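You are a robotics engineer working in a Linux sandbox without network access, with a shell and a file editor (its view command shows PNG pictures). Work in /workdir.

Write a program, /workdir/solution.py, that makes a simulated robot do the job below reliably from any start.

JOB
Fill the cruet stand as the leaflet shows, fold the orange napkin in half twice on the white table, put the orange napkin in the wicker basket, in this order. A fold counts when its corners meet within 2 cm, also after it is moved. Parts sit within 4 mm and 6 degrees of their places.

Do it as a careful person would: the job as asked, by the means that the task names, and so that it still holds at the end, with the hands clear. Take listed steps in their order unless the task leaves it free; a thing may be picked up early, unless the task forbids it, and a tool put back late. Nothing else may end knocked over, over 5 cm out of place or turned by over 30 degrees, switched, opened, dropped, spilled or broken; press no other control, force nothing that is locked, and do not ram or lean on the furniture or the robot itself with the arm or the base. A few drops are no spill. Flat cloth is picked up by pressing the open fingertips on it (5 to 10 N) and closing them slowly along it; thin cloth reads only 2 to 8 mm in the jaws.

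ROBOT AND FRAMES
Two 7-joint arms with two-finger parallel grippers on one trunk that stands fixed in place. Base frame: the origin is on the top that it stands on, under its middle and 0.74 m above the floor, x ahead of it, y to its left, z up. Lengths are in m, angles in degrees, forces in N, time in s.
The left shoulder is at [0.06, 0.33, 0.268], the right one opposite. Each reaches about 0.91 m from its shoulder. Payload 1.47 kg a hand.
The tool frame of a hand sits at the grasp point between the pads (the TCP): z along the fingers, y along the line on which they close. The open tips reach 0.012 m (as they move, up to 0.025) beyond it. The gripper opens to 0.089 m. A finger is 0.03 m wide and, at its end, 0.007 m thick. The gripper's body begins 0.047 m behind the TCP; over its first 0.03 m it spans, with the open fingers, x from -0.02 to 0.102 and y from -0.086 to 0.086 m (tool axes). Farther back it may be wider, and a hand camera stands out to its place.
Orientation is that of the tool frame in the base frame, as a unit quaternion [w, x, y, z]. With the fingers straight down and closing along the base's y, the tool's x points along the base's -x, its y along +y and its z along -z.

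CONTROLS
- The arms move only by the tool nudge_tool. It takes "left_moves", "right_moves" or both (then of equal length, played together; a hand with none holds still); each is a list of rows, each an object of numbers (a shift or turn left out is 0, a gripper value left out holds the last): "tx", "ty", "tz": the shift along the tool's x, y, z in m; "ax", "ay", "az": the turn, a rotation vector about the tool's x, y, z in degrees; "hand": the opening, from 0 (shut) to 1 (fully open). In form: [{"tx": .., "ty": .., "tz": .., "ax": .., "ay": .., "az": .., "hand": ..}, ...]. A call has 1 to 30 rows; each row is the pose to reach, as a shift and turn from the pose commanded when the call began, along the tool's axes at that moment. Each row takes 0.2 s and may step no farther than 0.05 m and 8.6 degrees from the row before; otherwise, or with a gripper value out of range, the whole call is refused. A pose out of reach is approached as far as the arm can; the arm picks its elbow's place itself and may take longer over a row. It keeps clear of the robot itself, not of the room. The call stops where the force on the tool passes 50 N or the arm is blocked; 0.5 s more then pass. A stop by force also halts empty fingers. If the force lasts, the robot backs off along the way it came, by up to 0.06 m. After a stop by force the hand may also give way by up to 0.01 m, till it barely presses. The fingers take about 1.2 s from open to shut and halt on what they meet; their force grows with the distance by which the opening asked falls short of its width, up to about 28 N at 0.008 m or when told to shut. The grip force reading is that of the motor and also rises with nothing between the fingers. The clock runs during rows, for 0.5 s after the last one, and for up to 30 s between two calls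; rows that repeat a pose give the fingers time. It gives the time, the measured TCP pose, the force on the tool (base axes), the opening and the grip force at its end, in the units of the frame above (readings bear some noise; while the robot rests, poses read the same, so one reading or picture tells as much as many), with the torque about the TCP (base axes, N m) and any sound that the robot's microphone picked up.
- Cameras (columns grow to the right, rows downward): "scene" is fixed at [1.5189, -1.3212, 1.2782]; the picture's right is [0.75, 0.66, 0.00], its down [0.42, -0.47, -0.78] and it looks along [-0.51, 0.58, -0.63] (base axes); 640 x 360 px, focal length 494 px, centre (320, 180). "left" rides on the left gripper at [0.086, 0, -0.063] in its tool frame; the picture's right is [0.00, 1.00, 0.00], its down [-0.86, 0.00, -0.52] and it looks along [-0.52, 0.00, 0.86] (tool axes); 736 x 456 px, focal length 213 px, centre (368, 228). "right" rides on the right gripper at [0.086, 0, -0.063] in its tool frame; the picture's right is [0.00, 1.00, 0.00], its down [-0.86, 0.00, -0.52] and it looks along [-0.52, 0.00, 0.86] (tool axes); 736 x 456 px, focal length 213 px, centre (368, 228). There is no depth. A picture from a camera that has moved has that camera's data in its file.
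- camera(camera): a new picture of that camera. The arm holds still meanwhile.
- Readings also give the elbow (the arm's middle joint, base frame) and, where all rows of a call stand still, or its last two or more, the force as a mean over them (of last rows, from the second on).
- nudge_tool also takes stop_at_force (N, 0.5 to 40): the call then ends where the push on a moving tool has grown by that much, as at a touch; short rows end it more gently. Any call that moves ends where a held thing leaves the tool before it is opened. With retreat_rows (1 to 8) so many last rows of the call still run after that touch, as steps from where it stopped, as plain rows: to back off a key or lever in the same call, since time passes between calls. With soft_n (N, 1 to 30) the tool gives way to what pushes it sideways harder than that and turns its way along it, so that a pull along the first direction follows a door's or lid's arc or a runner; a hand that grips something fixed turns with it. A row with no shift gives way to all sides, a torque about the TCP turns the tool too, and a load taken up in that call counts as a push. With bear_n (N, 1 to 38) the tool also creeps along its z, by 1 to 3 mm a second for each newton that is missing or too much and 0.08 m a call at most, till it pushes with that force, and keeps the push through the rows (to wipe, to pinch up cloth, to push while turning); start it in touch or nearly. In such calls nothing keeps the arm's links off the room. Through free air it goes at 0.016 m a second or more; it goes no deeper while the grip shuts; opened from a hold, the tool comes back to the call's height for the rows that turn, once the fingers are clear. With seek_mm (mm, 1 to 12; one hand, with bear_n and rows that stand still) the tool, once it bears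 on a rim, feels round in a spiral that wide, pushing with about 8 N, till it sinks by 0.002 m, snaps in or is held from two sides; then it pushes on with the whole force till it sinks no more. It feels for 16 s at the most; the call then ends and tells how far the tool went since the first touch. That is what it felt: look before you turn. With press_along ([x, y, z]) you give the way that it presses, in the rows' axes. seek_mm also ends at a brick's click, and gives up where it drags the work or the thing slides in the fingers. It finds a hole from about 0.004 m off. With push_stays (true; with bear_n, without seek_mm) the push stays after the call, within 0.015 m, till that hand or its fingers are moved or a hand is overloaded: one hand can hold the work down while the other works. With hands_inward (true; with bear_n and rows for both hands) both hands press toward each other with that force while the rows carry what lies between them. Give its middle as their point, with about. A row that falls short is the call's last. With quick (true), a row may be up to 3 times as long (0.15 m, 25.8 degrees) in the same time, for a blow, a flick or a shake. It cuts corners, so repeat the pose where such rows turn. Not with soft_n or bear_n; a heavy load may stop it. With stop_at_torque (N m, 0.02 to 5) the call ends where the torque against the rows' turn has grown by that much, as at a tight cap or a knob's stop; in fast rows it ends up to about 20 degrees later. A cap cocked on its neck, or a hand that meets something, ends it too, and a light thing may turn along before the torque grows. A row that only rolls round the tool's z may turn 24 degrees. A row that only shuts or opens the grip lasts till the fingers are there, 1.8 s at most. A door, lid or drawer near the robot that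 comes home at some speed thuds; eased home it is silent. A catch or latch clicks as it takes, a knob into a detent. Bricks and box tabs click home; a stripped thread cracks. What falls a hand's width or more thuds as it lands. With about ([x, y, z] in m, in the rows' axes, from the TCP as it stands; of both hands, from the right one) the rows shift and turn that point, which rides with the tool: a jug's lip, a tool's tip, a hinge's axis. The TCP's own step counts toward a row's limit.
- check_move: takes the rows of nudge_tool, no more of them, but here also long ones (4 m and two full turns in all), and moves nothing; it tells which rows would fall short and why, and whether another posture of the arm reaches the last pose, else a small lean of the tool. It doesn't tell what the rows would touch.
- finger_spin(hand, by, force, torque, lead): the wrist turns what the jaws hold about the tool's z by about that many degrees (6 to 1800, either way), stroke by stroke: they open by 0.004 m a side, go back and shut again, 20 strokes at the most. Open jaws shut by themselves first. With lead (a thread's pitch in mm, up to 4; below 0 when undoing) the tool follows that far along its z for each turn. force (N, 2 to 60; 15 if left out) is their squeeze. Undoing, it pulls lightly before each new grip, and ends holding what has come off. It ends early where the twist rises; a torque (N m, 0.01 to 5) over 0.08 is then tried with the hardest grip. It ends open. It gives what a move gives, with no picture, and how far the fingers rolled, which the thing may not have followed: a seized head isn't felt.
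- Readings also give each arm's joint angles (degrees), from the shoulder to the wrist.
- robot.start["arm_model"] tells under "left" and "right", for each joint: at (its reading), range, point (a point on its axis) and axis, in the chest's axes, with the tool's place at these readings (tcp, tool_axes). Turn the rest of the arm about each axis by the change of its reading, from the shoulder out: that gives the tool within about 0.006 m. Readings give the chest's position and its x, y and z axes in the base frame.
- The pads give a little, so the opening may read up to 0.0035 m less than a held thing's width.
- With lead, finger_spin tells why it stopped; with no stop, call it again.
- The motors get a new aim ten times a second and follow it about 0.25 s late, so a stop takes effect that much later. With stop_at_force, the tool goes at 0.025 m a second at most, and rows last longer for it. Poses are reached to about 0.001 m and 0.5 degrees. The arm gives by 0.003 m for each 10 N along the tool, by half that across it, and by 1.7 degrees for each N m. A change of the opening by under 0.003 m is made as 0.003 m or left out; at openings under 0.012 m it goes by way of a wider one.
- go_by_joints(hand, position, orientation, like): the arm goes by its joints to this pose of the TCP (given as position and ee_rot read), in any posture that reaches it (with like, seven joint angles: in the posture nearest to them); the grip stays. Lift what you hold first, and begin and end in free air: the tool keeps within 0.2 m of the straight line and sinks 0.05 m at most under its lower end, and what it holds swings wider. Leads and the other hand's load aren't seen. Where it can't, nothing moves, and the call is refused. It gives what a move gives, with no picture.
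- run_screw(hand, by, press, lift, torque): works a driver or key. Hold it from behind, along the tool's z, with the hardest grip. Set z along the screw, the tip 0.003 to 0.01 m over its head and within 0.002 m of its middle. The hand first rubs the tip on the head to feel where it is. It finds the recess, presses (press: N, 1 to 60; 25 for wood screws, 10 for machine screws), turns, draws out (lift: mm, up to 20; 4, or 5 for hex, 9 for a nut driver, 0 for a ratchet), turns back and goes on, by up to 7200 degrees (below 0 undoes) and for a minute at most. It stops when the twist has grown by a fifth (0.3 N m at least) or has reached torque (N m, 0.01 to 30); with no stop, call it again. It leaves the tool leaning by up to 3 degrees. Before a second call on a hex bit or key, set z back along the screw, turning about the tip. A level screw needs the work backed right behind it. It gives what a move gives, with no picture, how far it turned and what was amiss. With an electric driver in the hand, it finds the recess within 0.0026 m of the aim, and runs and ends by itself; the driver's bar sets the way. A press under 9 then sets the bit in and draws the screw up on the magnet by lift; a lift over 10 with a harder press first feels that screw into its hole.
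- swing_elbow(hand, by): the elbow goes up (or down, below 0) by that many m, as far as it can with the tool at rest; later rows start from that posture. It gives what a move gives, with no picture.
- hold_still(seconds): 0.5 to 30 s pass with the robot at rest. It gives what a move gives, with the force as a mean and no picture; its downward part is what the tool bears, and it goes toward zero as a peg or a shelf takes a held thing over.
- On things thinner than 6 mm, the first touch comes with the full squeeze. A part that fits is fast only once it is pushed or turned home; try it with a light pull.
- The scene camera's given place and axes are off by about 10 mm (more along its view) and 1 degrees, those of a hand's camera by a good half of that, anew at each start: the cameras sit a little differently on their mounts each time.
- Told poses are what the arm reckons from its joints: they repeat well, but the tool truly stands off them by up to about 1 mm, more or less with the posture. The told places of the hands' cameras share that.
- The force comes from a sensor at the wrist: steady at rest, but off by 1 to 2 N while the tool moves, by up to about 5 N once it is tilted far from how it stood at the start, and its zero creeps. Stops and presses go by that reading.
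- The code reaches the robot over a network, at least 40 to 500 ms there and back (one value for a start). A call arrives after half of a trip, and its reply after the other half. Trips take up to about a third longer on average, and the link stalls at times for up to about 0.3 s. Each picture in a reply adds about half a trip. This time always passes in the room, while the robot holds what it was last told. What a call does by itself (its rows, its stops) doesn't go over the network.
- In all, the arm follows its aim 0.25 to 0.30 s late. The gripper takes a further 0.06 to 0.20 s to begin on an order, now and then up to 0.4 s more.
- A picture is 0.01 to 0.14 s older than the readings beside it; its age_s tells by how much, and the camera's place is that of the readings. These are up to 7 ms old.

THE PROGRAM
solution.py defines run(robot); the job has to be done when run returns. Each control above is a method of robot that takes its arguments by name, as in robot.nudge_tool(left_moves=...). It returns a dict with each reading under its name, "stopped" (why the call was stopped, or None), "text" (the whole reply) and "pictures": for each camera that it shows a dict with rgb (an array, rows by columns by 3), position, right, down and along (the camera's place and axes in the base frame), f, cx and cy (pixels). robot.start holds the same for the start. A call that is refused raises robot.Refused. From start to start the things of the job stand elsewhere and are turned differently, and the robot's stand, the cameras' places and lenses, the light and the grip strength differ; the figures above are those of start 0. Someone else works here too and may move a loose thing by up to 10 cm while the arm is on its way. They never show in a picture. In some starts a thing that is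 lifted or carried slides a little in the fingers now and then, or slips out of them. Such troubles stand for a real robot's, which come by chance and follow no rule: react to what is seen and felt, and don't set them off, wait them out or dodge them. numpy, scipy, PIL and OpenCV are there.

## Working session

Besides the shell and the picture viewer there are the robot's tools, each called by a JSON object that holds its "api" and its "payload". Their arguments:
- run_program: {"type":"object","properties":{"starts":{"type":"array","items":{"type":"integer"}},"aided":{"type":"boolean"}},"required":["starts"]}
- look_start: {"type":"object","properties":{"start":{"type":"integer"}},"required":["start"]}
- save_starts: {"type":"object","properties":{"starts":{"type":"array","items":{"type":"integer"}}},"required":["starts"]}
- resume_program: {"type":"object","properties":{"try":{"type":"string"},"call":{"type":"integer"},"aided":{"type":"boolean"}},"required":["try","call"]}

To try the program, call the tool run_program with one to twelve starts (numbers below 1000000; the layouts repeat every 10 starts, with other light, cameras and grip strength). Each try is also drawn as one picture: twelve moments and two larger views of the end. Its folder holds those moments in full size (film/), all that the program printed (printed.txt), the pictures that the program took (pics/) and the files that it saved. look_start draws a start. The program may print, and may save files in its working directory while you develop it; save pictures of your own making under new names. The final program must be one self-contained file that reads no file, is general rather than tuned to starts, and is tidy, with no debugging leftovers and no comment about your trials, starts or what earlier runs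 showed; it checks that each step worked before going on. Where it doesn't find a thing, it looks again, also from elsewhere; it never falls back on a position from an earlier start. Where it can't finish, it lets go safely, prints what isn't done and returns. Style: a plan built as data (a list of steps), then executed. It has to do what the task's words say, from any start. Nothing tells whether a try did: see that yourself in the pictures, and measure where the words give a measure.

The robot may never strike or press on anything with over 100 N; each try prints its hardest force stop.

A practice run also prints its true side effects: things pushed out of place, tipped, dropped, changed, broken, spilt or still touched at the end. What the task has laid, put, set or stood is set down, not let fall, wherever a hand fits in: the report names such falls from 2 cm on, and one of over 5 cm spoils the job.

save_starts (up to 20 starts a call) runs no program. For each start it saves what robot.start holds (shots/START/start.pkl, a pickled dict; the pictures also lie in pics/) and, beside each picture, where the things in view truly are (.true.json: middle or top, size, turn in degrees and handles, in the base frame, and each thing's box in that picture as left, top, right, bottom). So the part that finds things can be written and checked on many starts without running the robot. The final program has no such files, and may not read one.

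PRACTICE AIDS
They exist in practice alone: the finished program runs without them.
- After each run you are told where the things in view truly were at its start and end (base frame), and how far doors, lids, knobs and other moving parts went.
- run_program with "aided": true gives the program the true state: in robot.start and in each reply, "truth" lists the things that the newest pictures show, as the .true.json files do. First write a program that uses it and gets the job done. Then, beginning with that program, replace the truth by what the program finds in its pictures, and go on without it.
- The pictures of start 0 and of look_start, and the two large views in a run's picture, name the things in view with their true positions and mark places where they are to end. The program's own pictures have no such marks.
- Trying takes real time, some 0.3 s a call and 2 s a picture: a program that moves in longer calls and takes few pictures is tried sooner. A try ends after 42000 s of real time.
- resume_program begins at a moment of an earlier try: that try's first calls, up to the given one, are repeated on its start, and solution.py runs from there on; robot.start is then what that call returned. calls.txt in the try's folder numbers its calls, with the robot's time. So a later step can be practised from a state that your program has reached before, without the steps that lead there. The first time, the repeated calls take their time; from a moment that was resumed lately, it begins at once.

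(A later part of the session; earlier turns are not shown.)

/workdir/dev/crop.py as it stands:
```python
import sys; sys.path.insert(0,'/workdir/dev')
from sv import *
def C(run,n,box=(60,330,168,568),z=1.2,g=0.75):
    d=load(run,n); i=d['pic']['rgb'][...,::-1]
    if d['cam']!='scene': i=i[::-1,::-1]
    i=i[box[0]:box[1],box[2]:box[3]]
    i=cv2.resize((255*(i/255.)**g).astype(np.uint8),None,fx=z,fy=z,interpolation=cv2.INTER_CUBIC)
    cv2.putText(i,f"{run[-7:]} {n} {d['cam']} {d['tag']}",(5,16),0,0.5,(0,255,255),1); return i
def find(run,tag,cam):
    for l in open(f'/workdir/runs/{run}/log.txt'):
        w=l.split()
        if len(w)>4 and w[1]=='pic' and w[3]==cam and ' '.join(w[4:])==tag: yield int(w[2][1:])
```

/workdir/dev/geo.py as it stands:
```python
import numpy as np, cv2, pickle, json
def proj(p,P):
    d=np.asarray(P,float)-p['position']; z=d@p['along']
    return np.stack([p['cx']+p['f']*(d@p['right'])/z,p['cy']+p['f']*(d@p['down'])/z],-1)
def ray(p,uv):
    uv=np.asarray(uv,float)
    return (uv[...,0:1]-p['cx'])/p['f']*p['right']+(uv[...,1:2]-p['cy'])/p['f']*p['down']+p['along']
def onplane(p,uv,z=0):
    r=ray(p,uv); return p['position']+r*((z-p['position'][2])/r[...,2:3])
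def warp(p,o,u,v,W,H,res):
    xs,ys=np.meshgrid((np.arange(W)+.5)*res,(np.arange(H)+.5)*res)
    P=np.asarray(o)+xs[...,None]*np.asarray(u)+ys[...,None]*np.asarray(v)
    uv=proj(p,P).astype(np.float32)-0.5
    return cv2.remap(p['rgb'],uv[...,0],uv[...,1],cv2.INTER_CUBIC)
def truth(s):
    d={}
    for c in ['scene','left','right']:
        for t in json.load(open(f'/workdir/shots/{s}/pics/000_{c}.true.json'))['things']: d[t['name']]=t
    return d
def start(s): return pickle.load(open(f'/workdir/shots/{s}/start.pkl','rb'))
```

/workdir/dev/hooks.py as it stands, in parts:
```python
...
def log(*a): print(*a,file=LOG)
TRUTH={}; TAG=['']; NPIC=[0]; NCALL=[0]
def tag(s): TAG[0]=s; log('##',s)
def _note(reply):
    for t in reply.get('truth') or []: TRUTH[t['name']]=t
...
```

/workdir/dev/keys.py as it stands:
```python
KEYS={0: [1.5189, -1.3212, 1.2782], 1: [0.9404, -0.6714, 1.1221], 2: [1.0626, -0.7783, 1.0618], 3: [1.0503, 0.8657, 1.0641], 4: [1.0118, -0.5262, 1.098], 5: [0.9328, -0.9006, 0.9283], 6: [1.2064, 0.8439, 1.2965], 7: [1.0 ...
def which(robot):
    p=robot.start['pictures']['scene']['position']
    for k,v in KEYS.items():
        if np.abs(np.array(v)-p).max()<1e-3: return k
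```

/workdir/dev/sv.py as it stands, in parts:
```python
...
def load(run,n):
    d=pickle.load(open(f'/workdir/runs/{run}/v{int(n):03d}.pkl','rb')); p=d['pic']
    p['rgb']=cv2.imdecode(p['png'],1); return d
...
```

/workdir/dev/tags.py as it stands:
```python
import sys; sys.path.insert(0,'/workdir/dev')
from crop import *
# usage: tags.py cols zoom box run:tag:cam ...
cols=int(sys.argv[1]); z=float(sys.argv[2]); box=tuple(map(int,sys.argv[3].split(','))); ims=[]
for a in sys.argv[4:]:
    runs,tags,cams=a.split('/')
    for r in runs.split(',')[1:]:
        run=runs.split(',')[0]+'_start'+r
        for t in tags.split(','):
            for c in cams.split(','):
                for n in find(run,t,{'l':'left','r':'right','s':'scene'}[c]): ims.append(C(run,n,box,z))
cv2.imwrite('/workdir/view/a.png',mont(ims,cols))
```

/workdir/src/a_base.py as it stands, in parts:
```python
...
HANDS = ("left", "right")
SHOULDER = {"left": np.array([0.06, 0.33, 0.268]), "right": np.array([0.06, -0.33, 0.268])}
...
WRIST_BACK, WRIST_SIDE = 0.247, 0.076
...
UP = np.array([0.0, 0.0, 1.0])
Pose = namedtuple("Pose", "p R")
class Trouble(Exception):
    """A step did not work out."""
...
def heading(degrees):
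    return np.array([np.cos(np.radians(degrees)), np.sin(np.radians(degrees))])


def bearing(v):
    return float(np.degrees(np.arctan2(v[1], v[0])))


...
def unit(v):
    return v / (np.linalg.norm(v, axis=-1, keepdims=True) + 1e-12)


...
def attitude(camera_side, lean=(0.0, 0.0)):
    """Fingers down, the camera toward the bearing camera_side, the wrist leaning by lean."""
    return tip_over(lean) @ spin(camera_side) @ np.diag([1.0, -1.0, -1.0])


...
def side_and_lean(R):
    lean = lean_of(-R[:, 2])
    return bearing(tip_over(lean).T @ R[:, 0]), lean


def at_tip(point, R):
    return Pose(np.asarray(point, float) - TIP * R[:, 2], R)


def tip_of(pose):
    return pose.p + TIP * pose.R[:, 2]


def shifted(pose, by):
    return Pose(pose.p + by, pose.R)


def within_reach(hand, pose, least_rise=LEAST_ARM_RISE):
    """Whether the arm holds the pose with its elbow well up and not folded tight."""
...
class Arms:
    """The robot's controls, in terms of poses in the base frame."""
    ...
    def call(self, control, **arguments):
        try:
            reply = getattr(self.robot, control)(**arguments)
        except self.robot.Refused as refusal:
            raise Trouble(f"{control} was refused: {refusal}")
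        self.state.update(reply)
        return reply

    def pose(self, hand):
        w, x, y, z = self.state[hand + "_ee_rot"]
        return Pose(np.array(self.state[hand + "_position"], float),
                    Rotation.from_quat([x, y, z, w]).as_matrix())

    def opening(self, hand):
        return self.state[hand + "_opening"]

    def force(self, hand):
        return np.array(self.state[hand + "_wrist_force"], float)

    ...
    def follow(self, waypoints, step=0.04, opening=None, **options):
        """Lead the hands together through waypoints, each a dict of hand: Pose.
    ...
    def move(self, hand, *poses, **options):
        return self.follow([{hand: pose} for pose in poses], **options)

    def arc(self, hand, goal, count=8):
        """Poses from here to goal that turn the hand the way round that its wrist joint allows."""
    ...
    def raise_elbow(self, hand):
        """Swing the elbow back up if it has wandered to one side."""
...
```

View /workdir/view/a.png

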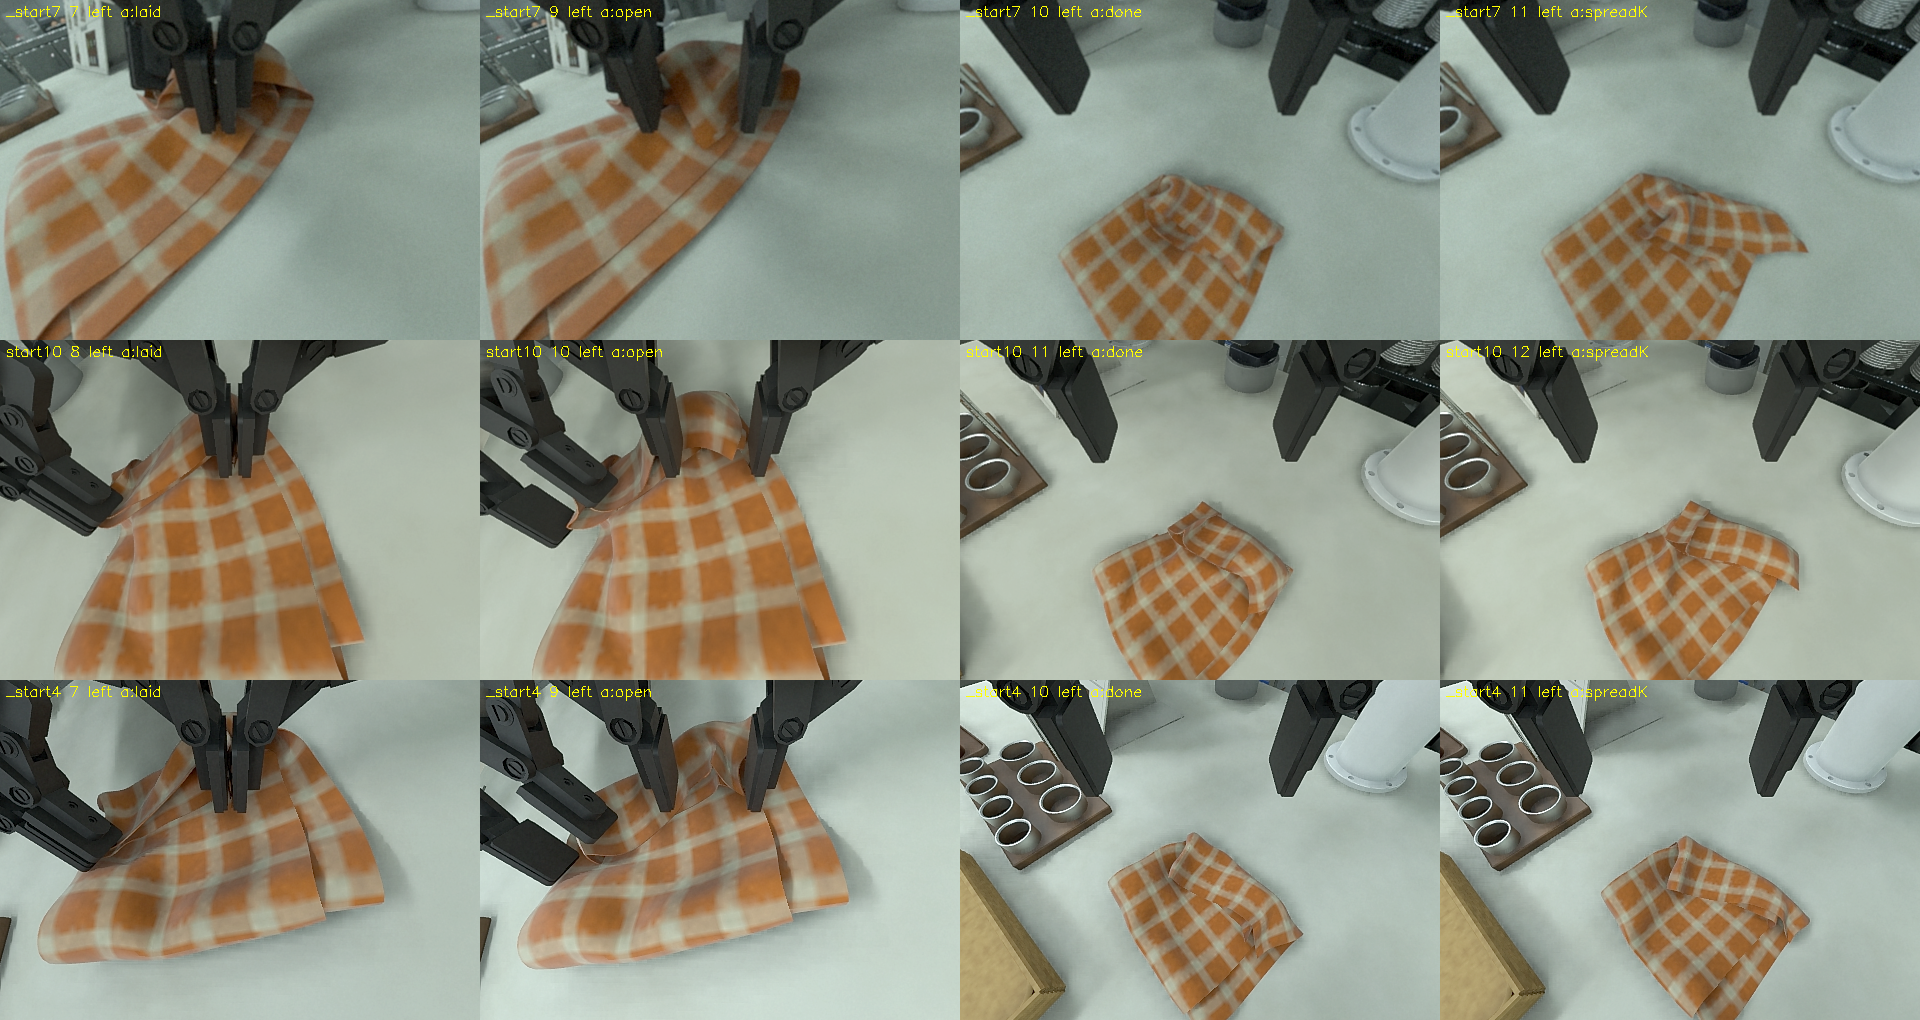

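```bash
cd /workdir && cat dev/e6.py | head -120; for s in 1 2 5 6 7; do echo == $s; cat runs/008_start$s/printed.txt | cut -c1-220 | head -30; done
```

```text
SIGN={'right':-1,'left':1}
def reaching(hand,tip,side,lean,toward,limit=40):
    for more in range(0,limit+1,2):
        pose=at_tip(tip,attitude(side,np.asarray(lean)+toward*more))
        if within_reach(hand,pose): return pose
    return None
class Hem:
    def __init__(s,width,inward,splay): s.width=width; s.inward=inward; s.splay=splay
    def poses(s,middle,across,z,air=True):
        v=heading(across); out={}
        for h,g in SIGN.items():
            tip=np.r_[middle+g*v*s.width/2,z]; side=across+(180 if (h=='left')==s.inward else 0)
            home=unit((SHOULDER[h]-tip)[:2])
            P=reaching(h,tip,side,g*v*s.splay[h],home if air else v*np.sign(v@home),40 if air else 20)
            if P is None: raise Trouble(f'{h} cannot reach {tip}')
            out[h]=shifted(P,UP*0.015*abs(P.R[2,0]))
        return out
def run(robot):
    k=which(robot); A=Arms(robot); _note(robot.start)
    V={7:dict(op=.04,ins=.018,rel='press',F=7),17:dict(op=.05,ins=.022,rel='press',F=7),6:dict(op=.04,ins=.018,rel='air',F=7),
       16:dict(op=.05,ins=.015,rel='air',F=9),2:dict(op=.05,ins=.028,rel='press',F=9),1:dict(op=.06,ins=.02,rel='press',F=7),
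       9:dict(op=.04,ins=.024,rel='low',F=9),5:dict(op=.05,ins=.022,rel='low',F=5)}[k]
    print(V); op=V['op']; ins=V['ins']; SIDE=0.021
    def pic(s,*cs):
        for c in cs: tag(s); A.call('camera',camera=c)
        t=TRUTH['orange napkin']; log(s,'own',t['own_corners'],'out',t['corners'],t['top_z'])
        return np.array(t['own_corners'])[:,:2],np.array(t['corners'])[:,:2]
    def go(goal):
        L={h:A.arc(h,goal[h]) for h in goal}; A.follow([{h:L[h][i] for h in L} for i in range(8)],step=0.045,opening=op)
    def up(z): A.follow([{h:at_tip(np.r_[tip_of(A.pose(h))[:2],z],A.pose(h).R) for h in HANDS}],step=0.045)
    def pinch(H,m,ac):
        for a in range(3):
            A.follow([H.poses(m,ac,z,False) for z in (0.04,0.012)],opening=op)
            A.follow([H.poses(m,ac,0.004,False)])
            rows=[{}]*3+[{'hand':float(x)} for x in np.linspace(op/0.089,0,7)[1:]]+[{'hand':0.0}]
            A.call('nudge_tool',left_moves=rows,right_moves=rows,bear_n=V['F'])
            print(' pinch',A.opening('right'),A.opening('left'))
            if min(A.opening(h) for h in HANDS)>0.0008: return
            release(H,m,ac,'press')
        raise Trouble('no pinch')
    def release(H,m,ac,how):
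        if how=='press':
            A.follow([H.poses(m,ac,0.006,False)])
            rows=[{}]*3+[{'hand':float(x)} for x in np.linspace(0,op/0.089,7)[1:]]+[{}]
            A.call('nudge_tool',left_moves=rows,right_moves=rows,bear_n=3)
        else:
            A.follow([H.poses(m,ac,0.02 if how=='air' else 0.008,False)]); A.grip(HANDS,op+0.015)
        A.follow([H.poses(m,ac,0.035,False)],step=0.015)
    def fold(name,H,m,ac,o,ac2,lower):
        pinch(H,m,ac); pic(name+':pinched','right')
        u=heading(ac2-90) if name=='f1' else heading(ac2+90); hang=0.343-ins-op/2
        at=lambda s,z: H.poses(o+u*s,ac2,z)
        A.follow([H.poses(m,ac,0.03,False),H.poses((m+o-u*.05)/2,(ac+ac2)/2,0.22),at(-0.05,hang+0.045)],step=0.03)
        pic(name+':hang','scene')
        A.follow([at(0,hang),at(0.17,0.155)],step=0.025)
        C,_=pic(name+':laid','right','left'); r,l=lower(C); log('lower',r,l)
        e=(r+l)/2; ac3=bearing(l-r); u=heading(bearing(u)+wrap(ac3-ac2))
        if name=='f2': e=r+heading(ac3)*(SIDE+H.width/2)
        s=ins+(0.008 if V['rel']!='press' else 0)
        A.follow([H.poses(e+u*0.09,ac3,0.115),H.poses(e+u*0.04,ac3,0.06),H.poses(e+u*s,ac3,0.025,False)],step=0.025)
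        pic(name+':back','right')
        release(H,e+u*s,ac3,V['rel']); A.follow([H.poses(e+u*s,ac3,0.18,False)],step=0.04)
        return pic(name+':done','right','left','scene')
    try:
        ty=TRUTH['white table']['top'][1]; sy=TRUTH['cruet stand']['centre'][1]
        C=np.array(TRUTH['orange napkin']['own_corners'])[:,:2]; c=C.mean(0)
        ix=[int(np.argmax((C-c)@np.array(d))) for d in [(-1,-1),(-1,1),(1,-1),(1,1)]]; nr,nl,fr,fl=C[ix]
        ac=bearing(nl-nr); m=(nr+nl)/2+heading(ac-90)*ins
        H=Hem(np.linalg.norm(nl-nr)-2*SIDE-0.002,True,{'right':0,'left':-15 if nl[1]>ty+0.53 else 0})
        A.follow([{h:Pose(np.r_[A.pose(h).p[:2],0.36],A.pose(h).R) for h in HANDS}])
        A.move('right',Pose(np.array([0.5,A.pose('right').p[1],0.36]),A.pose('right').R))
        P=H.poses(m,ac,0.22,False)
        go({'left':P['left'],'right':at_tip([0.52,-0.15,0.33],attitude(ac))}); A.raise_elbow('right'); A.raise_elbow('left')
        A.follow([P]); A.raise_elbow('right'); pic('start','right','left')
        y0=np.clip(0.15,sy+0.11+0.09,ty+0.595-0.41)
        C,O=fold('f1',H,m,ac,np.array([0.35,y0+0.1715]),90,lambda C:(C[ix[2]],C[ix[3]]))
        mm=lambda a,b: np.round(1000*(C[ix[a]]-C[ix[b]])).astype(int).tolist()
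        print('fold1',mm(0,2),mm(1,3))
        corner=(C[ix[0]]+C[ix[2]])/2; ac=bearing((C[ix[1]]+C[ix[3]])/2-corner)-90
        H=Hem(0.158-2*SIDE,False,{'right':10,'left':10}); m=corner+heading(ac)*0.079+heading(ac+90)*ins
        P=H.poses(m,ac,0.17,False)
        go({'right':P['right'],'left':at_tip([0.55,m[1]+0.2,0.2],attitude(ac))}); A.follow([P]); A.raise_elbow('right'); A.raise_elbow('left')
        pic('f2:hover','right','left','scene')
        def lower(C):
            r=(C[ix[1]]+C[ix[3]])/2; return r,r+[0.16,0]
        C,O=fold('f2',H,m,ac,np.array([0.42,y0+0.01]),0,lower)
        print('fold2',mm(0,2),mm(1,2),mm(3,2))
        corner=C.mean(0); ac=90
        H=Hem(0.15-2*SIDE,False,{'right':10,'left':10}); m=corner+heading(ac)*0.075+heading(ac-90)*ins
        P=H.poses(m,ac,0.17,False)
        go({'right':H.poses(m-[0,0.0],ac,0.2,False)['right'],'left':at_tip([0.5,m[1]+0.2,0.2],attitude(45))}); go(P); A.raise_elbow('right'); A.raise_elbow('left')
        pic('c:hover','right','left','scene')
        pinch(H,m,ac); pic('c:pinched','right')
        B=TRUTH['wicker basket inside']; b=np.array(B['top'][:2]); ac2=B['yaw']; u=heading(ac2-90); hang=0.16-ins-op/2
        A.follow([H.poses(m,ac,0.03,False),H.poses(m+[0.08,0],ac,0.16),H.poses(np.array([0.66,m[1]]),ac,0.21),H.poses(b+u*0.085,ac2,0.2)],step=0.03)
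        pic('c:hang','right','scene')
        e=b+u*(ins-0.075)
        A.follow([H.poses(b+u*0.085,ac2,hang+0.015),H.poses(e,ac2,0.016)],step=0.02)
        pic('c:laid','right')
        A.grip(HANDS,op); A.follow([H.poses(e,ac2,0.05),H.poses(e,ac2,0.2)],step=0.03)
        C,O=pic('c:done','right','left','scene'); print('basket',mm(0,2),mm(1,2),mm(3,2))
    except Trouble as e:
        print('TROUBLE',TAG[0],e); pic('trouble','scene','right','left')
== 1
{'op': 0.06, 'ins': 0.02, 'rel': 'press', 'F': 7}
 pinch 0.0021 0.0119
fold1 [13, 3] [-17, -9]
 pinch 0.0115 0.0032
fold2 [-74, -62] [-204, 17] [-22, -74]
 pinch 0.0032 0.0035
basket [-1, -40] [44, 73] [40, 54]
== 2
{'op': 0.05, 'ins': 0.028, 'rel': 'press', 'F': 9}
 pinch 0.0019 0.0048
fold1 [-4, 11] [16, -11]
 pinch 0.0029 0.0031
fold2 [-1, 1] [6, 22] [6, -18]
 pinch 0.0125 0.0043
basket [-1, 20] [89, 221] [32, 203]
== 5
{'op': 0.05, 'ins': 0.022, 'rel': 'low', 'F': 5}
 pinch 0.0019 0.0079
TROUBLE f1:pinched stopped in row 3 (left hand): the held thing left the tool; the commanded pose is now the measured one
== 6
{'op': 0.04, 'ins': 0.018, 'rel': 'air', 'F': 7}
 pinch 0.002 0.002
fold1 [6, 4] [-25, -5]
 pinch 0.0073 0.0033
fold2 [5, 4] [-36, 27] [27, -8]
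 pinch 0.002 0.0015
basket [-33, -10] [58, 150] [49, 252]
== 7
{'op': 0.04, 'ins': 0.018, 'rel': 'press', 'F': 7}
 pinch 0.002 0.002
fold1 [4, 4] [-11, -9]
 pinch 0.006 0.0088
fold2 [-9, -4] [-24, 18] [30, -13]
 pinch 0.0028 0.002
basket [-15, 12] [101, 168] [23, 195]
```

```bash
cd /workdir && python dev/tags.py 4 1 60,400,130,610 013,10/b:K,b:up,b:laid,b:open,b:done,c:K,c:up,c:hang,c:laid,c:open,c:done/l 013,10/b:laid/r; cat runs/013_start10/printed.txt | cut -c1-200
```

```text
(0.005, 0.027, -60, 0.06, 0.025, 1)
 f1 [[0.3, 0.1], [0.2, 0.2]] gaps 251 255
fold1 low (1,-3) top (1,-2) z 0.019
ironed low (-2,0) top (2,1) z 0.017
  a [[0.1]] 0.0032 0.0027
 up low (-2,1) top (-3,-2) z 0.174
 laid low (-2,1) top (-2,-2,-7) top-low (-5,-28,27) max 41 z 0.041
freed low (-2,1) top (-8,9) top-low (-12,-11,14) max 23 z 0.047
 spreadK low (-2,0) top (-4,-4) top-low (-67,13,14) max 72 z 0.038
 spreadE low (-2,1) top (-3,-4) top-low (-68,12,16) max 72 z 0.031
  b [[1.0], [1.2], [0.9], [0.3], [0.3]] 0.0027 0.0
 up low (-6,0) top (7,-11,-10) z 0.165
FOLD2 low (-5,0) top (28,-3) top-low (1,-21,11) max 31 z 0.051
  c [[-0.2]] 0.0045 0.0
 up low (-10,2) top (26,-19,23) top-low (14,-14) max 42 z 0.282
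 laid low (-10,1) top (27,-17,23) top-low (15,-13) max 42 z 0.073
BASKET low (-13,-1) top (34,3,11) top-low (-3,-26,25) max 43 z 0.055
```

View /workdir/view/a.png

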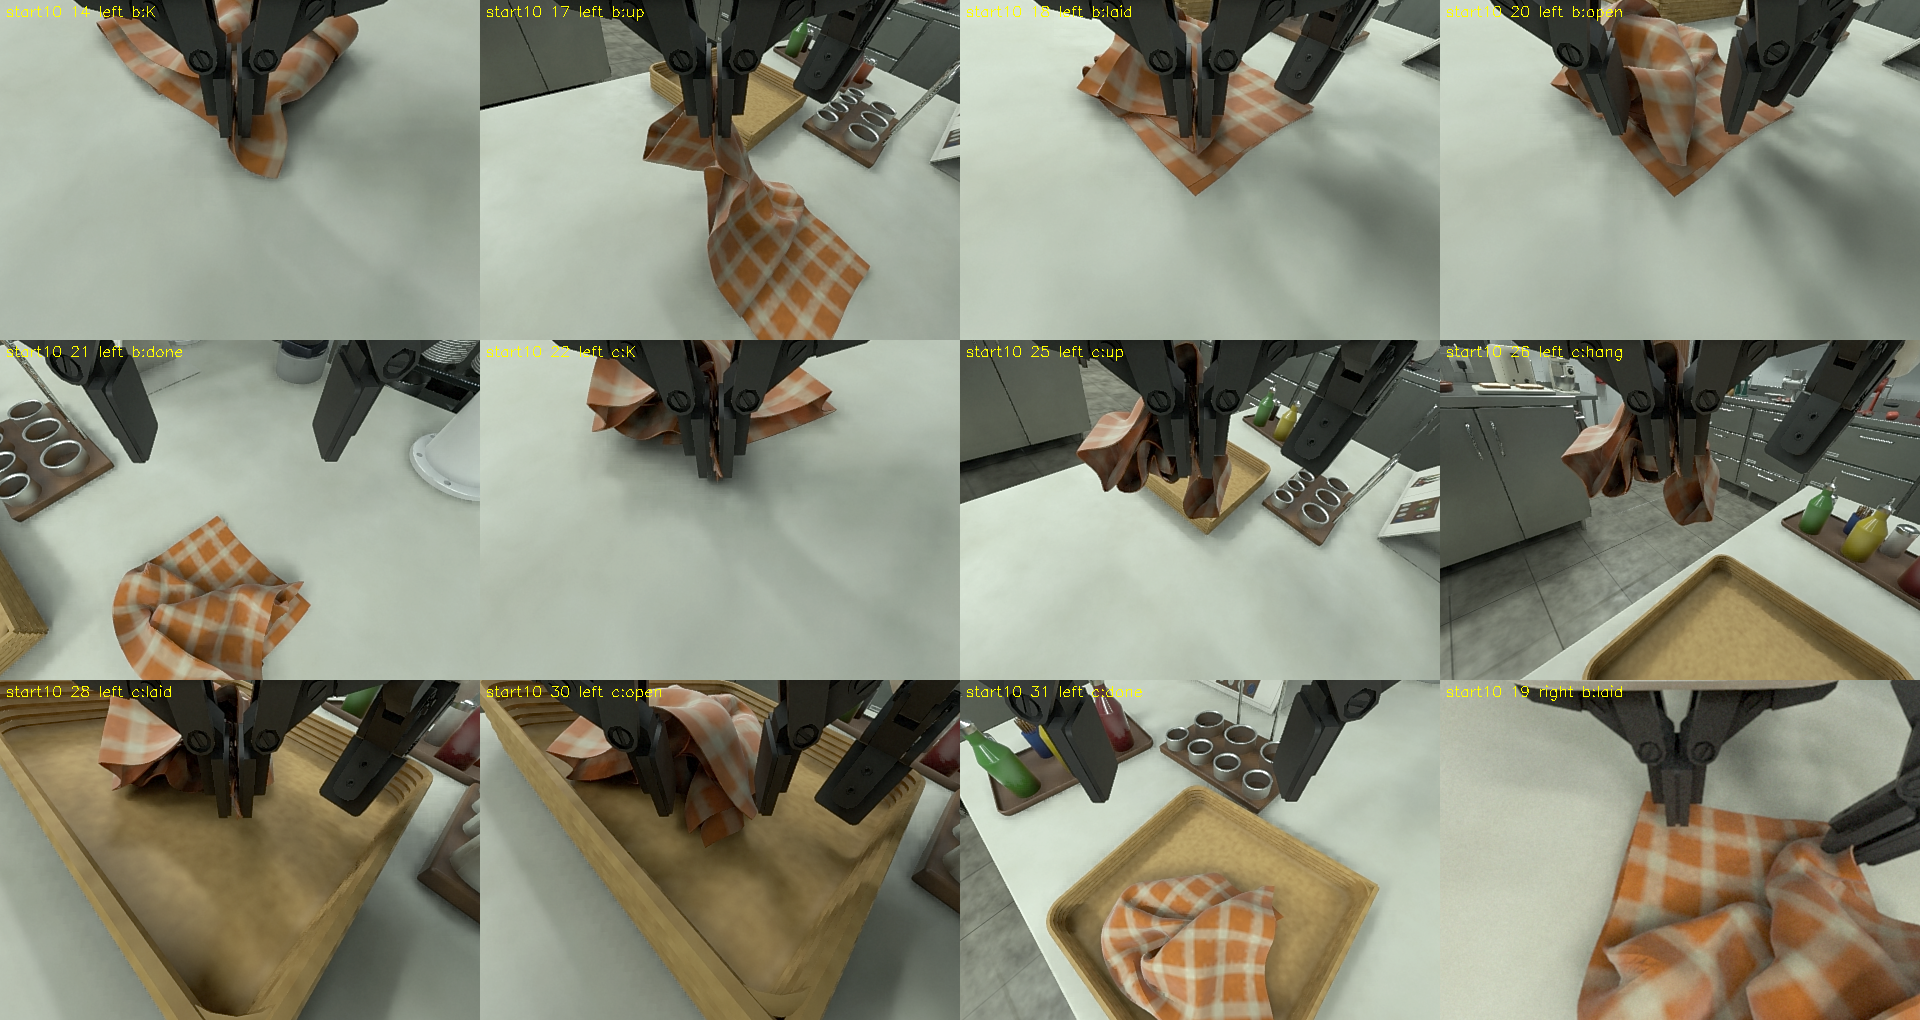

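```bash
cd /workdir && cat dev/mock11.py
```

```text
import sys; sys.path.insert(0,'/workdir/dev')
from mock import *
import copy
os.makedirs('/tmp/mock',exist_ok=True); os.chdir('/tmp/mock')
import solution as S
class M(Mock):
    def camera(s,camera):
        T={t['name']:t for t in copy.deepcopy(s.start['truth'])}; N=T['orange napkin']; ty=T['white table']['top'][1]; B=T['wicker basket inside']; a=np.radians(B['yaw'])
        gx=B['top'][0]-0.12*(abs(np.cos(a))+abs(np.sin(a)))-0.192; yc=max(ty+0.04,0.09)
        C=np.array(N['own_corners']); sg=np.sign(C[:,:2]-C[:,:2].mean(0)); t=S.TAG[0]; x0,x1=gx-0.17,gx+0.17
        if t.startswith(('sl','f1:p')): C[:,:2]=[gx,max(ty+0.225,0.22)]+sg*0.1715
        else:
            C[:,0]=gx+sg[:,1]*0.1715; C[:,1]=yc+0.17
            if t[0] in 'abc' and t[:3] not in('a:K','a:E'): C[:,0]=np.where(sg[:,1]>0,0.30 if t[0]=='a' else 0.36,0.36); x0=0.30 if t[0]=='a' else 0.36; x1=0.52
        N['corners']=[[x0,yc+0.01,0],[x1,yc+0.01,0],[x0,yc+0.17,0],[x1,yc+0.17,0]]
        N['own_corners']=C.tolist()
        return {'pictures':{camera:s.start['pictures'][camera]},'truth':list(T.values())}
for k in list(range(11))+[12]: S.run(M(k))
```

```bash
cd /workdir && cat dev/mock.py; python - <<'E'
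import pickle
s=pickle.load(open('shots/3/start.pkl','rb'))
import json
for t in json.load(open('shots/3/pics/000_scene.true.json')) if True else []:
    print({k:v for k,v in t.items() if k!='box'} if isinstance(t,dict) else t)
E
```

```text
import sys, os; sys.path.insert(0,'/workdir/dev'); sys.path.insert(0,'/workdir')
from geo import *
from scipy.spatial.transform import Rotation as Rot
class Mock:
    class Refused(Exception): pass
    def __init__(s,k):
        s.start=start(k); s.start['truth']=list(truth(k).values()); s.st={a:b for a,b in s.start.items() if a not in('pictures','truth')}; s.st['stopped']=None; s.st['text']=''
    def nudge_tool(s,left_moves=None,right_moves=None,**kw):
        for h,rows in (('left',left_moves),('right',right_moves)):
            if not rows: continue
            assert len(rows)<=30
            w,x,y,z=s.st[h+'_ee_rot']; R=Rot.from_quat([x,y,z,w]); p=np.array(s.st[h+'_position']); lt=np.zeros(3); lr=Rot.identity()
            for r in rows:
                t=np.array([r.get(k,0) for k in('tx','ty','tz')]); q=Rot.from_rotvec([r.get(k,0) for k in('ax','ay','az')],degrees=True)
                assert np.linalg.norm(t-lt)<=0.05 and np.degrees((lr.inv()*q).magnitude())<=8.6,(t,lt); lt,lr=t,q
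                if 'hand' in r: assert 0<=r['hand']<=1; s.st[h+'_opening']=max(0.002,r['hand']*0.089)
            s.st[h+'_position']=(p+R.apply(t)).round(4).tolist(); x,y,z,w=(R*q).as_quat(); s.st[h+'_ee_rot']=[w,x,y,z]; s.st['time_s']+=0.2*len(rows)+0.5
        return dict(s.st)
    def camera(s,camera): return {'pictures':{camera:s.start['pictures'][camera]},'truth':s.start['truth']}
    def swing_elbow(s,**k): return dict(s.st)
    def hold_still(s,**k): return dict(s.st)
if __name__=='__main__':
    os.makedirs('/tmp/mock',exist_ok=True); os.chdir('/tmp/mock')
    import solution
    if len(sys.argv)>2: solution.within_reach=lambda *a,**k: True
    solution.run(Mock(int(sys.argv[1])))
time_s
things
```

```bash
cd /workdir && python - <<'E'
import sys; sys.path.insert(0,'dev')
from geo import *
for n,t in truth(3).items(): print({k:v for k,v in t.items() if k!='box'})
for k in range(10):
    T=truth(k); ty=T['white table']['top'][1]; s=T['cruet stand']; b=T['wicker basket inside']
    print(k,ty,'stand',s['centre'][:2],s.get('yaw'),'basket',b['top'][0],round(b['top'][1]-ty,3),b['yaw'])
E
```

```text
{'name': 'cruet stand', 'centre': [0.466, 0.052, 0.082], 'size': [0.22, 0.136, 0.163], 'yaw': 91.0, 'tilt': 0, 'foot_top_z': [0.0, 0.163]}
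{'name': 'table oil bottle', 'centre': [0.665, -0.168, 0.068], 'size': [0.045, 0.045, 0.128], 'yaw': 87.0, 'tilt': 0, 'foot_top_z': [0.004, 0.132]}
{'name': 'green sauce bottle', 'centre': [0.755, -0.174, 0.068], 'size': [0.045, 0.045, 0.128], 'yaw': 87.0, 'tilt': 0, 'foot_top_z': [0.004, 0.132]}
{'name': 'table vinegar bottle', 'centre': [0.575, -0.163, 0.068], 'size': [0.045, 0.045, 0.128], 'yaw': 87.0, 'tilt': 0, 'foot_top_z': [0.004, 0.132]}
{'name': 'table salt shaker', 'centre': [0.626, -0.241, 0.037], 'size': [0.032, 0.032, 0.066], 'yaw': 87.0, 'tilt': 0, 'foot_top_z': [0.004, 0.07]}
{'name': 'table pepper shaker', 'centre': [0.766, -0.249, 0.037], 'size': [0.032, 0.032, 0.066], 'yaw': 87.0, 'tilt': 0, 'foot_top_z': [0.004, 0.07]}
{'name': 'table paprika shaker', 'centre': [0.556, -0.237, 0.037], 'size': [0.032, 0.032, 0.066], 'yaw': 87.0, 'tilt': 0, 'foot_top_z': [0.004, 0.07]}
{'name': 'toothpick holder', 'centre': [0.696, -0.245, 0.037], 'size': [0.032, 0.032, 0.066], 'yaw': 87.0, 'tilt': 0, 'foot_top_z': [0.004, 0.07]}
{'name': 'orange napkin', 'centre': [0.645, 0.561, 0.0], 'corners': [[0.461, 0.714, 0.001], [0.497, 0.372, 0.001], [0.838, 0.402, 0.001], [0.802, 0.743, 0.001]], 'top_z': 0.002, 'own_corners': [[0.838, 0.402, 0.001], [0.802, 0.743, 0.001], [0.461, 0.714, 0.001], [0.497, 0.372, 0.001]], 'lies_open': 1.0}
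{'name': 'white table', 'top': [0.39, 0.175, 0.0], 'size': [1.19, 0.93], 'yaw': 90.0}
{'name': 'wicker basket inside', 'top': [0.71, 0.126, 0.004], 'size': [0.228, 0.228], 'yaw': 93.0}
0 -0.025 stand [0.485, -0.145] 90.0 basket 0.7 0.031 94.0
1 0.075 stand [0.485, -0.045] 90.0 basket 0.693 0.012 91.0
2 -0.125 stand [0.485, -0.249] 91.0 basket 0.699 0.008 88.0
3 0.175 stand [0.466, 0.052] 91.0 basket 0.71 -0.049 93.0
4 0.125 stand [0.485, 0.005] 90.0 basket 0.699 0.034 95.0
5 0.025 stand [0.485, -0.095] 90.0 basket 0.706 -0.032 98.0
6 -0.025 stand [0.485, -0.145] 90.0 basket 0.693 -0.017 92.0
7 -0.025 stand [0.485, -0.145] 90.0 basket 0.694 0.016 88.0
8 -0.125 stand [0.472, -0.242] 89.0 basket 0.697 0.015 100.0
9 -0.125 stand [0.464, -0.236] 92.0 basket 0.706 0.036 88.0
```

```bash
cd /workdir && cat > dev/e12.py <<'E'
SIGN={'right':-1,'left':1}
ext=lambda o: 0.025-0.055*(1-np.sqrt(1-(max(0,o-0.018)/0.11)**2))
def reach(h,tip,side,lean=(0,0),pitch_only=False):
    tip=np.asarray(tip,float); home=(SHOULDER[h]-tip)[:2]; t=unit(home)*(1 if np.linalg.norm(home)>0.45 else -1)
    if pitch_only: t=heading(side)*np.sign(heading(side)@t)
    for more in range(0,46,2):
        P=at_tip(tip,attitude(side,np.asarray(lean,float)+t*more))
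        if within_reach(h,P) and np.linalg.norm((P.p-WRIST_BACK*P.R[:,2]-SHOULDER[h])[:2])>(0.25 if tip[2]<0.2 else 0.2): return shifted(P,UP*0.015*abs(P.R[2,0]))
    raise Trouble(f'{h} cannot reach {tip}')
def pair(mid,D,width,z,roll=0,table=False):
    W=heading(D+90); P={}; splay=14.0*(width<0.2); out=splay/2
    for h in ('right','left'):
        g=SIGN[h]; side=D+90*g*(1 if splay else -1)
        P[h]=reach(h,np.r_[mid+g*W*width/2,z],side,g*W*out-heading(D)*roll,table)
        if splay: out=max(0,splay-g*W@side_and_lean(P[h].R)[1])
    return P
def run(robot):
    k=which(robot); A=Arms(robot); _note(robot.start)
    # depth, release height, bear, lowest brush height below full hang
    V={0:(.046,.003,6,.02),1:(.046,.008,6,.02),2:(.046,.003,6,.04),3:(.046,.008,6,.04),4:(.046,.003,8,.02),5:(.046,.015,6,.02),
       6:(.040,.003,6,.02),7:(.040,.008,6,.04),8:(.052,.003,6,.02),9:(.052,.008,6,.04),10:(.046,.003,4,.01),12:(.046,.008,8,.01)}[k]
    print(V); ix=[]; DEPTH=V[0]; LH=0.30
    def pic(s,*cs):
        for c in cs: tag(s); A.call('camera',camera=c)
        t=TRUTH['orange napkin']; log(s,'own',t['own_corners'],'out',t['corners'],t['top_z'],t['lies_open'])
        return np.array(t['own_corners'])
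    f=lambda v: '(%d,%d,%d)'%tuple(np.round(1000*v)) if len(v)>2 and abs(v[2])>0.006 else '(%d,%d)'%tuple(np.round(1000*v[:2]))
    def say(name,C):
        n=C[ix]; D=max(np.linalg.norm(a-b) for a in n for b in n)
        print(name,'R',f(n[0]-n[2]),'L',f(n[1]-n[3]),*(('R-L',f((n[0]+n[2]-n[1]-n[3])/2),'max',int(D*1000)) if D<0.2 else ()),'z',int(1000*TRUTH['orange napkin']['top_z']))
    def go(goal,op=None):
        L={h:A.arc(h,goal[h]) for h in goal}; A.follow([{h:L[h][i] for h in L} for i in range(8)],step=0.045,opening=op)
    def take(name,r,l,D,layers,inset,clear):
        # r, l: the ends of the edge
        U,W=heading(D),heading(D+90); op=DEPTH+clear; t=0.0013*layers; tilt=lambda o: np.degrees(np.arctan(t/(o+0.007)))
        r=r+W*inset[0]; l=l-W*inset[1]; width=(l-r)@W; mid=(l+r)/2+U*(DEPTH-op/2); at=lambda z: pair(mid,D,width,z,tilt(op),True)
        tag(name+':go'); go(at(0.16),op)
        for h in HANDS: A.raise_elbow(h)
        A.follow([at(0.06),at(0.03)]); A.follow([at(0.008+t+ext(op)-0.025)],step=0.008)
        zero={h:(A.force(h),np.array(A.state[h+'_torque'])) for h in HANDS}; turn={h:0.0 for h in HANDS}; L=[]
        for it in range(7):
            A.call('nudge_tool',**{h+'_moves':[{'ax':turn[h]}]*(6 if it==0 else 4) for h in HANDS},bear_n=V[2],push_stays=True); lev={}
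            for h in HANDS:
                R=A.pose(h).R; F=A.force(h)-zero[h][0]; M=np.array(A.state[h+'_torque'])-zero[h][1]-np.cross(R[:,2]*ext(op),F)
                lev[h]=M@R[:,0]/max(F[2],2)/(op/2+0.003); turn[h]=float(np.clip(lev[h],-1,1)*0.6*(abs(lev[h])>0.35))
            log('level',[round(float(v),2) for v in lev.values()],[round(float(-U@side_and_lean(A.pose(h).R)[1]),2) for h in HANDS])
            if not any(turn.values()): break
        rolls=[round(float(-U@side_and_lean(A.pose(h).R)[1]),1) for h in HANDS]
        M={}; n=10
        for h in HANDS:
            P=A.pose(h); o0=A.opening(h); s=np.sign(P.R[:2,1]@U); inner=lambda o: np.array([0,s*o/2,ext(o)]); rows=[]
            for o in np.linspace(o0,0,n+1)[1:]:
                a=-s*(tilt(max(o,0.025))-tilt(o0)); Q=Rotation.from_euler('x',a,degrees=True).as_matrix(); d=inner(o0)-Q@inner(o)
                rows.append(dict(tx=d[0],ty=d[1],tz=d[2],ax=a,hand=max(o,0.014)/0.089 if o>0 else 0.0))
            M[h+'_moves']=rows+[rows[-1]]*3
        rep=A.call('nudge_tool',**M,bear_n=V[2]); o1=[A.opening(h) for h in HANDS]
        if rep['stopped']: print('  stopped',rep['stopped'][:60])
        rows=[{'tz':z,'hand':0.0} for z in (-0.002,-0.004,-0.005,-0.005,-0.006,-0.006)]
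        A.call('nudge_tool',**{h+'_moves':rows for h in HANDS}); pic(name+':pinched','left','right')
        T={h:tip_of(A.pose(h))[:2] for h in HANDS}; mid=(T['left']+T['right'])/2; width=(T['left']-T['right'])@W-0.004
        A.follow([pair(mid,D,width,0.04)],step=0.008)
        print(name,'it',it,'rolls',rolls,'o',o1,[A.opening(h) for h in HANDS])
        return mid,width
    def lay(o,width,drag,D=0):
        U=heading(D); at=lambda s,z: pair(o+U*s,D,width,z)
        A.follow([at(-drag,LH+0.02)],step=0.025); A.call('hold_still',seconds=0.5)
        A.follow([at(-drag,LH+0.003),at(0.035-drag+V[3],LH-V[3]),at(0.035+V[3],LH-V[3]),at(0.235,0.11),at(0.14,0.11)],step=0.025)
    def free(name,mid,D,width,z):
        U=heading(D); A.follow([pair(mid,D,width+0.002,z,0,True)],step=0.008); pic(name+':down','left','right'); M={}
        for h in HANDS:
            R=A.pose(h).R; rows=[]
            for o in np.linspace(0.004,0.056,8)[1:]:
                d=R.T@np.r_[-U*o/2,ext(o)-0.025]; rows.append(dict(tx=d[0],ty=d[1],tz=d[2],hand=max(o,0.014)/0.089))
            M[h+'_moves']=rows+[rows[-1]]*2
        A.call('nudge_tool',**M); pic(name+':open','left','right')
        A.follow([pair(mid-U*0.028,D,width,h) for h in (0.04,0.15)],step=0.02)
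        return pic(name+':done','left','right')
    try:
        ty=TRUTH['white table']['top'][1]; B=TRUTH['wicker basket inside']; b=np.array(B['top'][:2])
        C=np.array(TRUTH['orange napkin']['own_corners'])[:,:2]; c=C.mean(0)
        ix+=[int(np.argmax((C-c)@np.array(d))) for d in [(-1,-1),(-1,1),(1,-1),(1,1)]]; nr,nl,fr,fl=C[ix]
        ac=bearing(nl-nr+fl-fr); goal=np.array([0.49,ty+0.36])
        A.follow([{h:Pose(np.r_[A.pose(h).p[:2],0.36],A.pose(h).R) for h in HANDS}])
        A.move('right',Pose(np.array([0.5,A.pose('right').p[1],0.36]),A.pose('right').R))
        at=lambda c,a,z: at_tip(np.r_[c,z],attitude(a-180))
        go({'left':at(c,ac,0.22),'right':at_tip([0.5,-0.2,0.33],attitude(90))},0.07); A.raise_elbow('right'); A.raise_elbow('left')
        A.move('left',at(c,ac,0.015)); A.move('left',at(c,ac,-0.002),step=0.006)
        A.call('nudge_tool',left_moves=[{}]*3,bear_n=5); z=tip_of(A.pose('left'))[2]
        A.move('left',at(goal,90,z),step=0.02,bear_n=5)
        A.move('left',at(goal,90,0.03),at(goal+[0,0.05],90,0.22))
        C=pic('sl:done','left'); nr,nl,fr,fl=C[ix,:2]
        # fold 1
        D=bearing(nl-nr)-90; mid,w=take('f1',nr,nl,D,1,(0.02,0.02),0.007)
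        y0=max(ty+0.03,0.07); o=np.array([0.30,y0+0.1715])
        A.follow([pair(mid+[0.05,0],D,w,0.2),pair(mid+[0.05,-0.03],0,w,LH+0.02)],step=0.03)
        lay(o,w,0.0); C=pic('f1:laid','left','right'); r,l=C[ix[2],:2],C[ix[3],:2]; D=bearing(l-r)-90; U=heading(D); e=(r+l)/2
        print(' low',f(e-o),round(D,1),int(1000*np.linalg.norm(l-r)))
        A.follow([pair(e+U*s,D,w,z,0,z<0.05) for s,z in ((0.1,0.075),(0.06,0.035))],step=0.02)
        C=free('f1',e+U*0.043,D,w,0.002+V[1]); say('FOLD1',C); print(' moved',f(C[ix[2]]-np.r_[r,0]),f(C[ix[3]]-np.r_[l,0]))
        # fold 2
        n=C[ix,:2]; U=unit(n[1]+n[3]-n[0]-n[2]); D=bearing(U); W=heading(D+90); K=(n[0]+n[2])/2; K=K+U*(min(n[0]@U,n[2]@U)-K@U+0.002)
        mid,w=take('f2',K-W*0.165,K,D,2,(0.024,0.019),0.009); side=(K-mid)@W
        y1=max(ty+0.05,0.06); o=np.array([0.35,y1+0.083])
        A.follow([pair(mid+U*0.04,D,w,0.16),pair(np.array([mid[0],o[1]+0.02]),D,w,LH+0.02)],step=0.03)
        A.follow([pair(np.array([mid[0],o[1]+0.02])*(1-t)+o*t,D*(1-t),w,LH+0.02) for t in np.arange(1,9)/8],step=0.03); pic('f2:hang','left','right')
        for trial,drag in enumerate((0.0,0.05,0.1,0.1)):
            if trial: A.follow([pair(o+[0.08,0],0,w,0.24),pair(o,0,w,LH+0.02)],step=0.03)
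            lay(o,w,drag); C=pic(f'f2:laid{trial}','left','right'); n=C[ix]; e=(n[1]+n[3])[:2]/2
            print(' drag',drag,'pair',f(n[1]-n[3]),'at',f(e-o-[0,side]))
        D=0; U=heading(D); W=heading(90); e=e-W*side
        A.follow([pair(e+U*s,D,w,z,0,z<0.05) for s,z in ((0.1,0.075),(0.06,0.035))],step=0.02)
        C=free('f2',e+U*0.043,D,w,0.004+V[1]); say('FOLD2',C)
        # carry
        n=C[ix,:2]; K=np.array([np.sort(n[:,0])[:2].mean(),np.median(n[:,1])])
        mid,w=take('c',K-W*0.165,K,0,4,(0.024,0.021),0.012)
        A.follow([pair(mid+[0.05,0],0,w,0.13),pair(mid+[0.12,0],0,w,0.2)],step=0.025); C=pic('c:up','left','right'); say(' up',C)
        D=B['yaw']-90; U=heading(D); e=b-U*0.07+heading(D+90)*0.012
        A.follow([pair(np.array([0.72,mid[1]]),0,w,0.2),pair(e+U*0.17,D,w,0.2)],step=0.025); pic('c:hang','left','right')
        A.follow([pair(e+U*s,D,w,z) for s,z in ((0.175,0.135),(0.14,0.105),(0.06,0.035))],step=0.02)
        C=free('c',e+U*0.043,D,w,0.004+V[1]); say('BASKET',C)
    except Trouble as e:
        print('TROUBLE',TAG[0],e); pic('trouble','right','left')
E
cat > dev/collide.py <<'E'
import numpy as np
from scipy.spatial.transform import Rotation as Rot
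from scipy.spatial import cKDTree
def box(x,y,z,s=0.008):
    g=[np.linspace(a,b,max(2,int((b-a)/s)+1)) for a,b in (x,y,z)]
    P=np.stack(np.meshgrid(*g),-1).reshape(-1,3)
    return P[sum(np.isclose(P[:,i],v) for i,r in enumerate((x,y,z)) for v in r)>0]
def cyl(r,z0,z1,c=(0,0),s=0.008):
    a=np.linspace(0,2*np.pi,max(8,int(2*np.pi*r/s)),endpoint=False); z=np.linspace(z0,z1,max(2,int(abs(z1-z0)/s)+1))
    return np.array([(c[0]+r*np.cos(t),c[1]+r*np.sin(t),h) for t in a for h in z])
BODY=np.vstack([box((-.056,0),(-.03,.03),(-.122,-.087)),box((.075,.11),(-.024,.024),(-.09,-.047)),box((0,.08),(-.02,.02),(-.11,-.08)),cyl(.04,-.25,-.08)])
def hand(o):
    e=0.025-0.055*(1-np.sqrt(1-(max(0,o-0.018)/0.11)**2)); w=0.052+0.38*o; P=[BODY]
    for g in (1,-1):
        P+=[box((-.015,.015),sorted((g*o/2,g*(o/2+.008))),(e-.03,e)),box((-.015,.015),sorted((g*o/2,g*(o/2+.018))),(e-.06,e-.03)),box((-.02,.02),sorted((g*.02,g*w)),(-.085,-.047))]
    return np.vstack(P)
def world(T,filled=True):
    ty=T['white table']['top'][1]; s=T['cruet stand']; B=T['wicker basket inside']; O={}
    R=Rot.from_euler('z',s['yaw'],degrees=True); c=np.r_[s['centre'][:2],0]; st=[box((-.068,.068),(-.11,.11),(0.011,0.012)),box((-.065,-.061),(-.036,.036),(0,.163))]
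    for k in (-1,0,1): st+=[cyl(r,a,b,(-.0236,.072*k)) for r,a,b in ((.0225,.012,.074),(.016,.075,.086),(.0105,.086,.12),(.003,.12,.14))]
    for k in (-1.5,-.5,.5,1.5): st+=[cyl(.016,.012,.078,(.0424,.056*k))]
    O['stand']=R.apply(np.vstack(st))+c
    rim=np.vstack([box((-.12,.12),sorted((g*.114,g*.12)),(0,.038),.005) for g in (1,-1)]); rim=np.vstack([rim,rim[:,[1,0,2]]])
    O['basket']=Rot.from_euler('z',B['yaw'],degrees=True).apply(rim)+np.r_[B['top'][:2],0]
    O['green']=box((0,.85),(ty+.6,ty+.7),(.1,.125)); O['base']=cyl(.07,0,.33,(.06,.33))
    return {n:cKDTree(p) for n,p in O.items()}
def gaps(st,Wd):
    P={}; out={}
    for h in ('left','right'):
        w,x,y,z=st[h+'_ee_rot']; P[h]=Rot.from_quat([x,y,z,w]).apply(hand(st[h+'_opening']))+st[h+'_position']
        for n,t in Wd.items(): out[h[0]+'-'+n]=t.query(P[h],distance_upper_bound=0.03)[0].min()
    out['hands']=cKDTree(P['left']).query(P['right'],distance_upper_bound=0.03)[0].min()
    return out
E
cat > dev/mock12.py <<'E'
import sys; sys.path.insert(0,'/workdir/dev')
from mock import *
import copy, collide, io, contextlib
os.makedirs('/tmp/mock',exist_ok=True); os.chdir('/tmp/mock')
import solution as S
class M(Mock):
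    def __init__(s,k):
        super().__init__(k); s.T={t['name']:t for t in s.start['truth']}; s.W=collide.world(s.T); s.near={}
    def nudge_tool(s,left_moves=None,right_moves=None,**kw):
        st0=dict(s.st); n=len(left_moves or right_moves)
        for i in sorted(set(list(range(1,n,3))+[n])):
            s.st=dict(st0); r=super().nudge_tool(left_moves and left_moves[:i],right_moves and right_moves[:i],**kw)
            for name,d in collide.gaps(s.st,s.W).items():
                if d<0.012: key=S.TAG[0]+' '+name; s.near[key]=min(s.near.get(key,99),int(d*1000))
        return r
    def camera(s,camera):
        T=copy.deepcopy(s.T); N=T['orange napkin']; ty=T['white table']['top'][1]
        C=np.array(N['own_corners']); sg=np.sign(C[:,:2]-C[:,:2].mean(0)); t=S.TAG[0]
        if t.startswith(('sl','f1:p')): C[:,:2]=[0.49,ty+0.36]+sg*0.1715
        elif t.startswith(('f1','f2:p')): C[:,0]=0.31; C[:,1]=max(ty+0.03,0.07)+0.1715*(1+sg[:,1])
        else: C[:,0]=0.36; C[:,1]=max(ty+0.05,0.06)+0.165
        N['own_corners']=C.tolist()
        return {'pictures':{camera:s.start['pictures'][camera]},'truth':list(T.values())}
for k in range(10):
    m=M(k); o=io.StringIO()
    with contextlib.redirect_stdout(o): S.run(m)
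    print(k,[l for l in o.getvalue().split('\n') if 'TROUBLE' in l],m.near)
E
cat src/a_base.py dev/keys.py dev/hooks.py dev/e12.py > solution.py; time python dev/mock12.py
```

```text
0 [] {'f2:go hands': 1, 'c:go hands': 0, 'c:down r-stand': 9}
1 [] {'f2:go hands': 1, 'c:go hands': 0, 'c:down r-stand': 3}
2 [] {'f2:go hands': 1, 'c:go hands': 0, 'c:down r-stand': 3}
3 ['TROUBLE c:hang right cannot reach [0.6855636  0.07637666 0.012     ]'] {'f2:go hands': 1, 'c:go hands': 0}
4 ['TROUBLE c:hang right cannot reach [0.80772086 0.12105483 0.135     ]'] {'f2:go hands': 1, 'c:go hands': 0}
5 [] {'f2:go hands': 1, 'c:go hands': 0}
6 [] {'f2:go hands': 2, 'c:go hands': 0, 'c:down r-stand': 2, 'c:open r-stand': 9}
7 [] {'f2:go hands': 2, 'c:go hands': 0, 'c:down r-stand': 6}
8 [] {'f2:go hands': 2, 'c:go hands': 0, 'c:down r-stand': 10}
9 [] {'f2:go hands': 2, 'c:go hands': 0}
real	0m25.232s
user	0m24.720s
sys	0m0.381s
```

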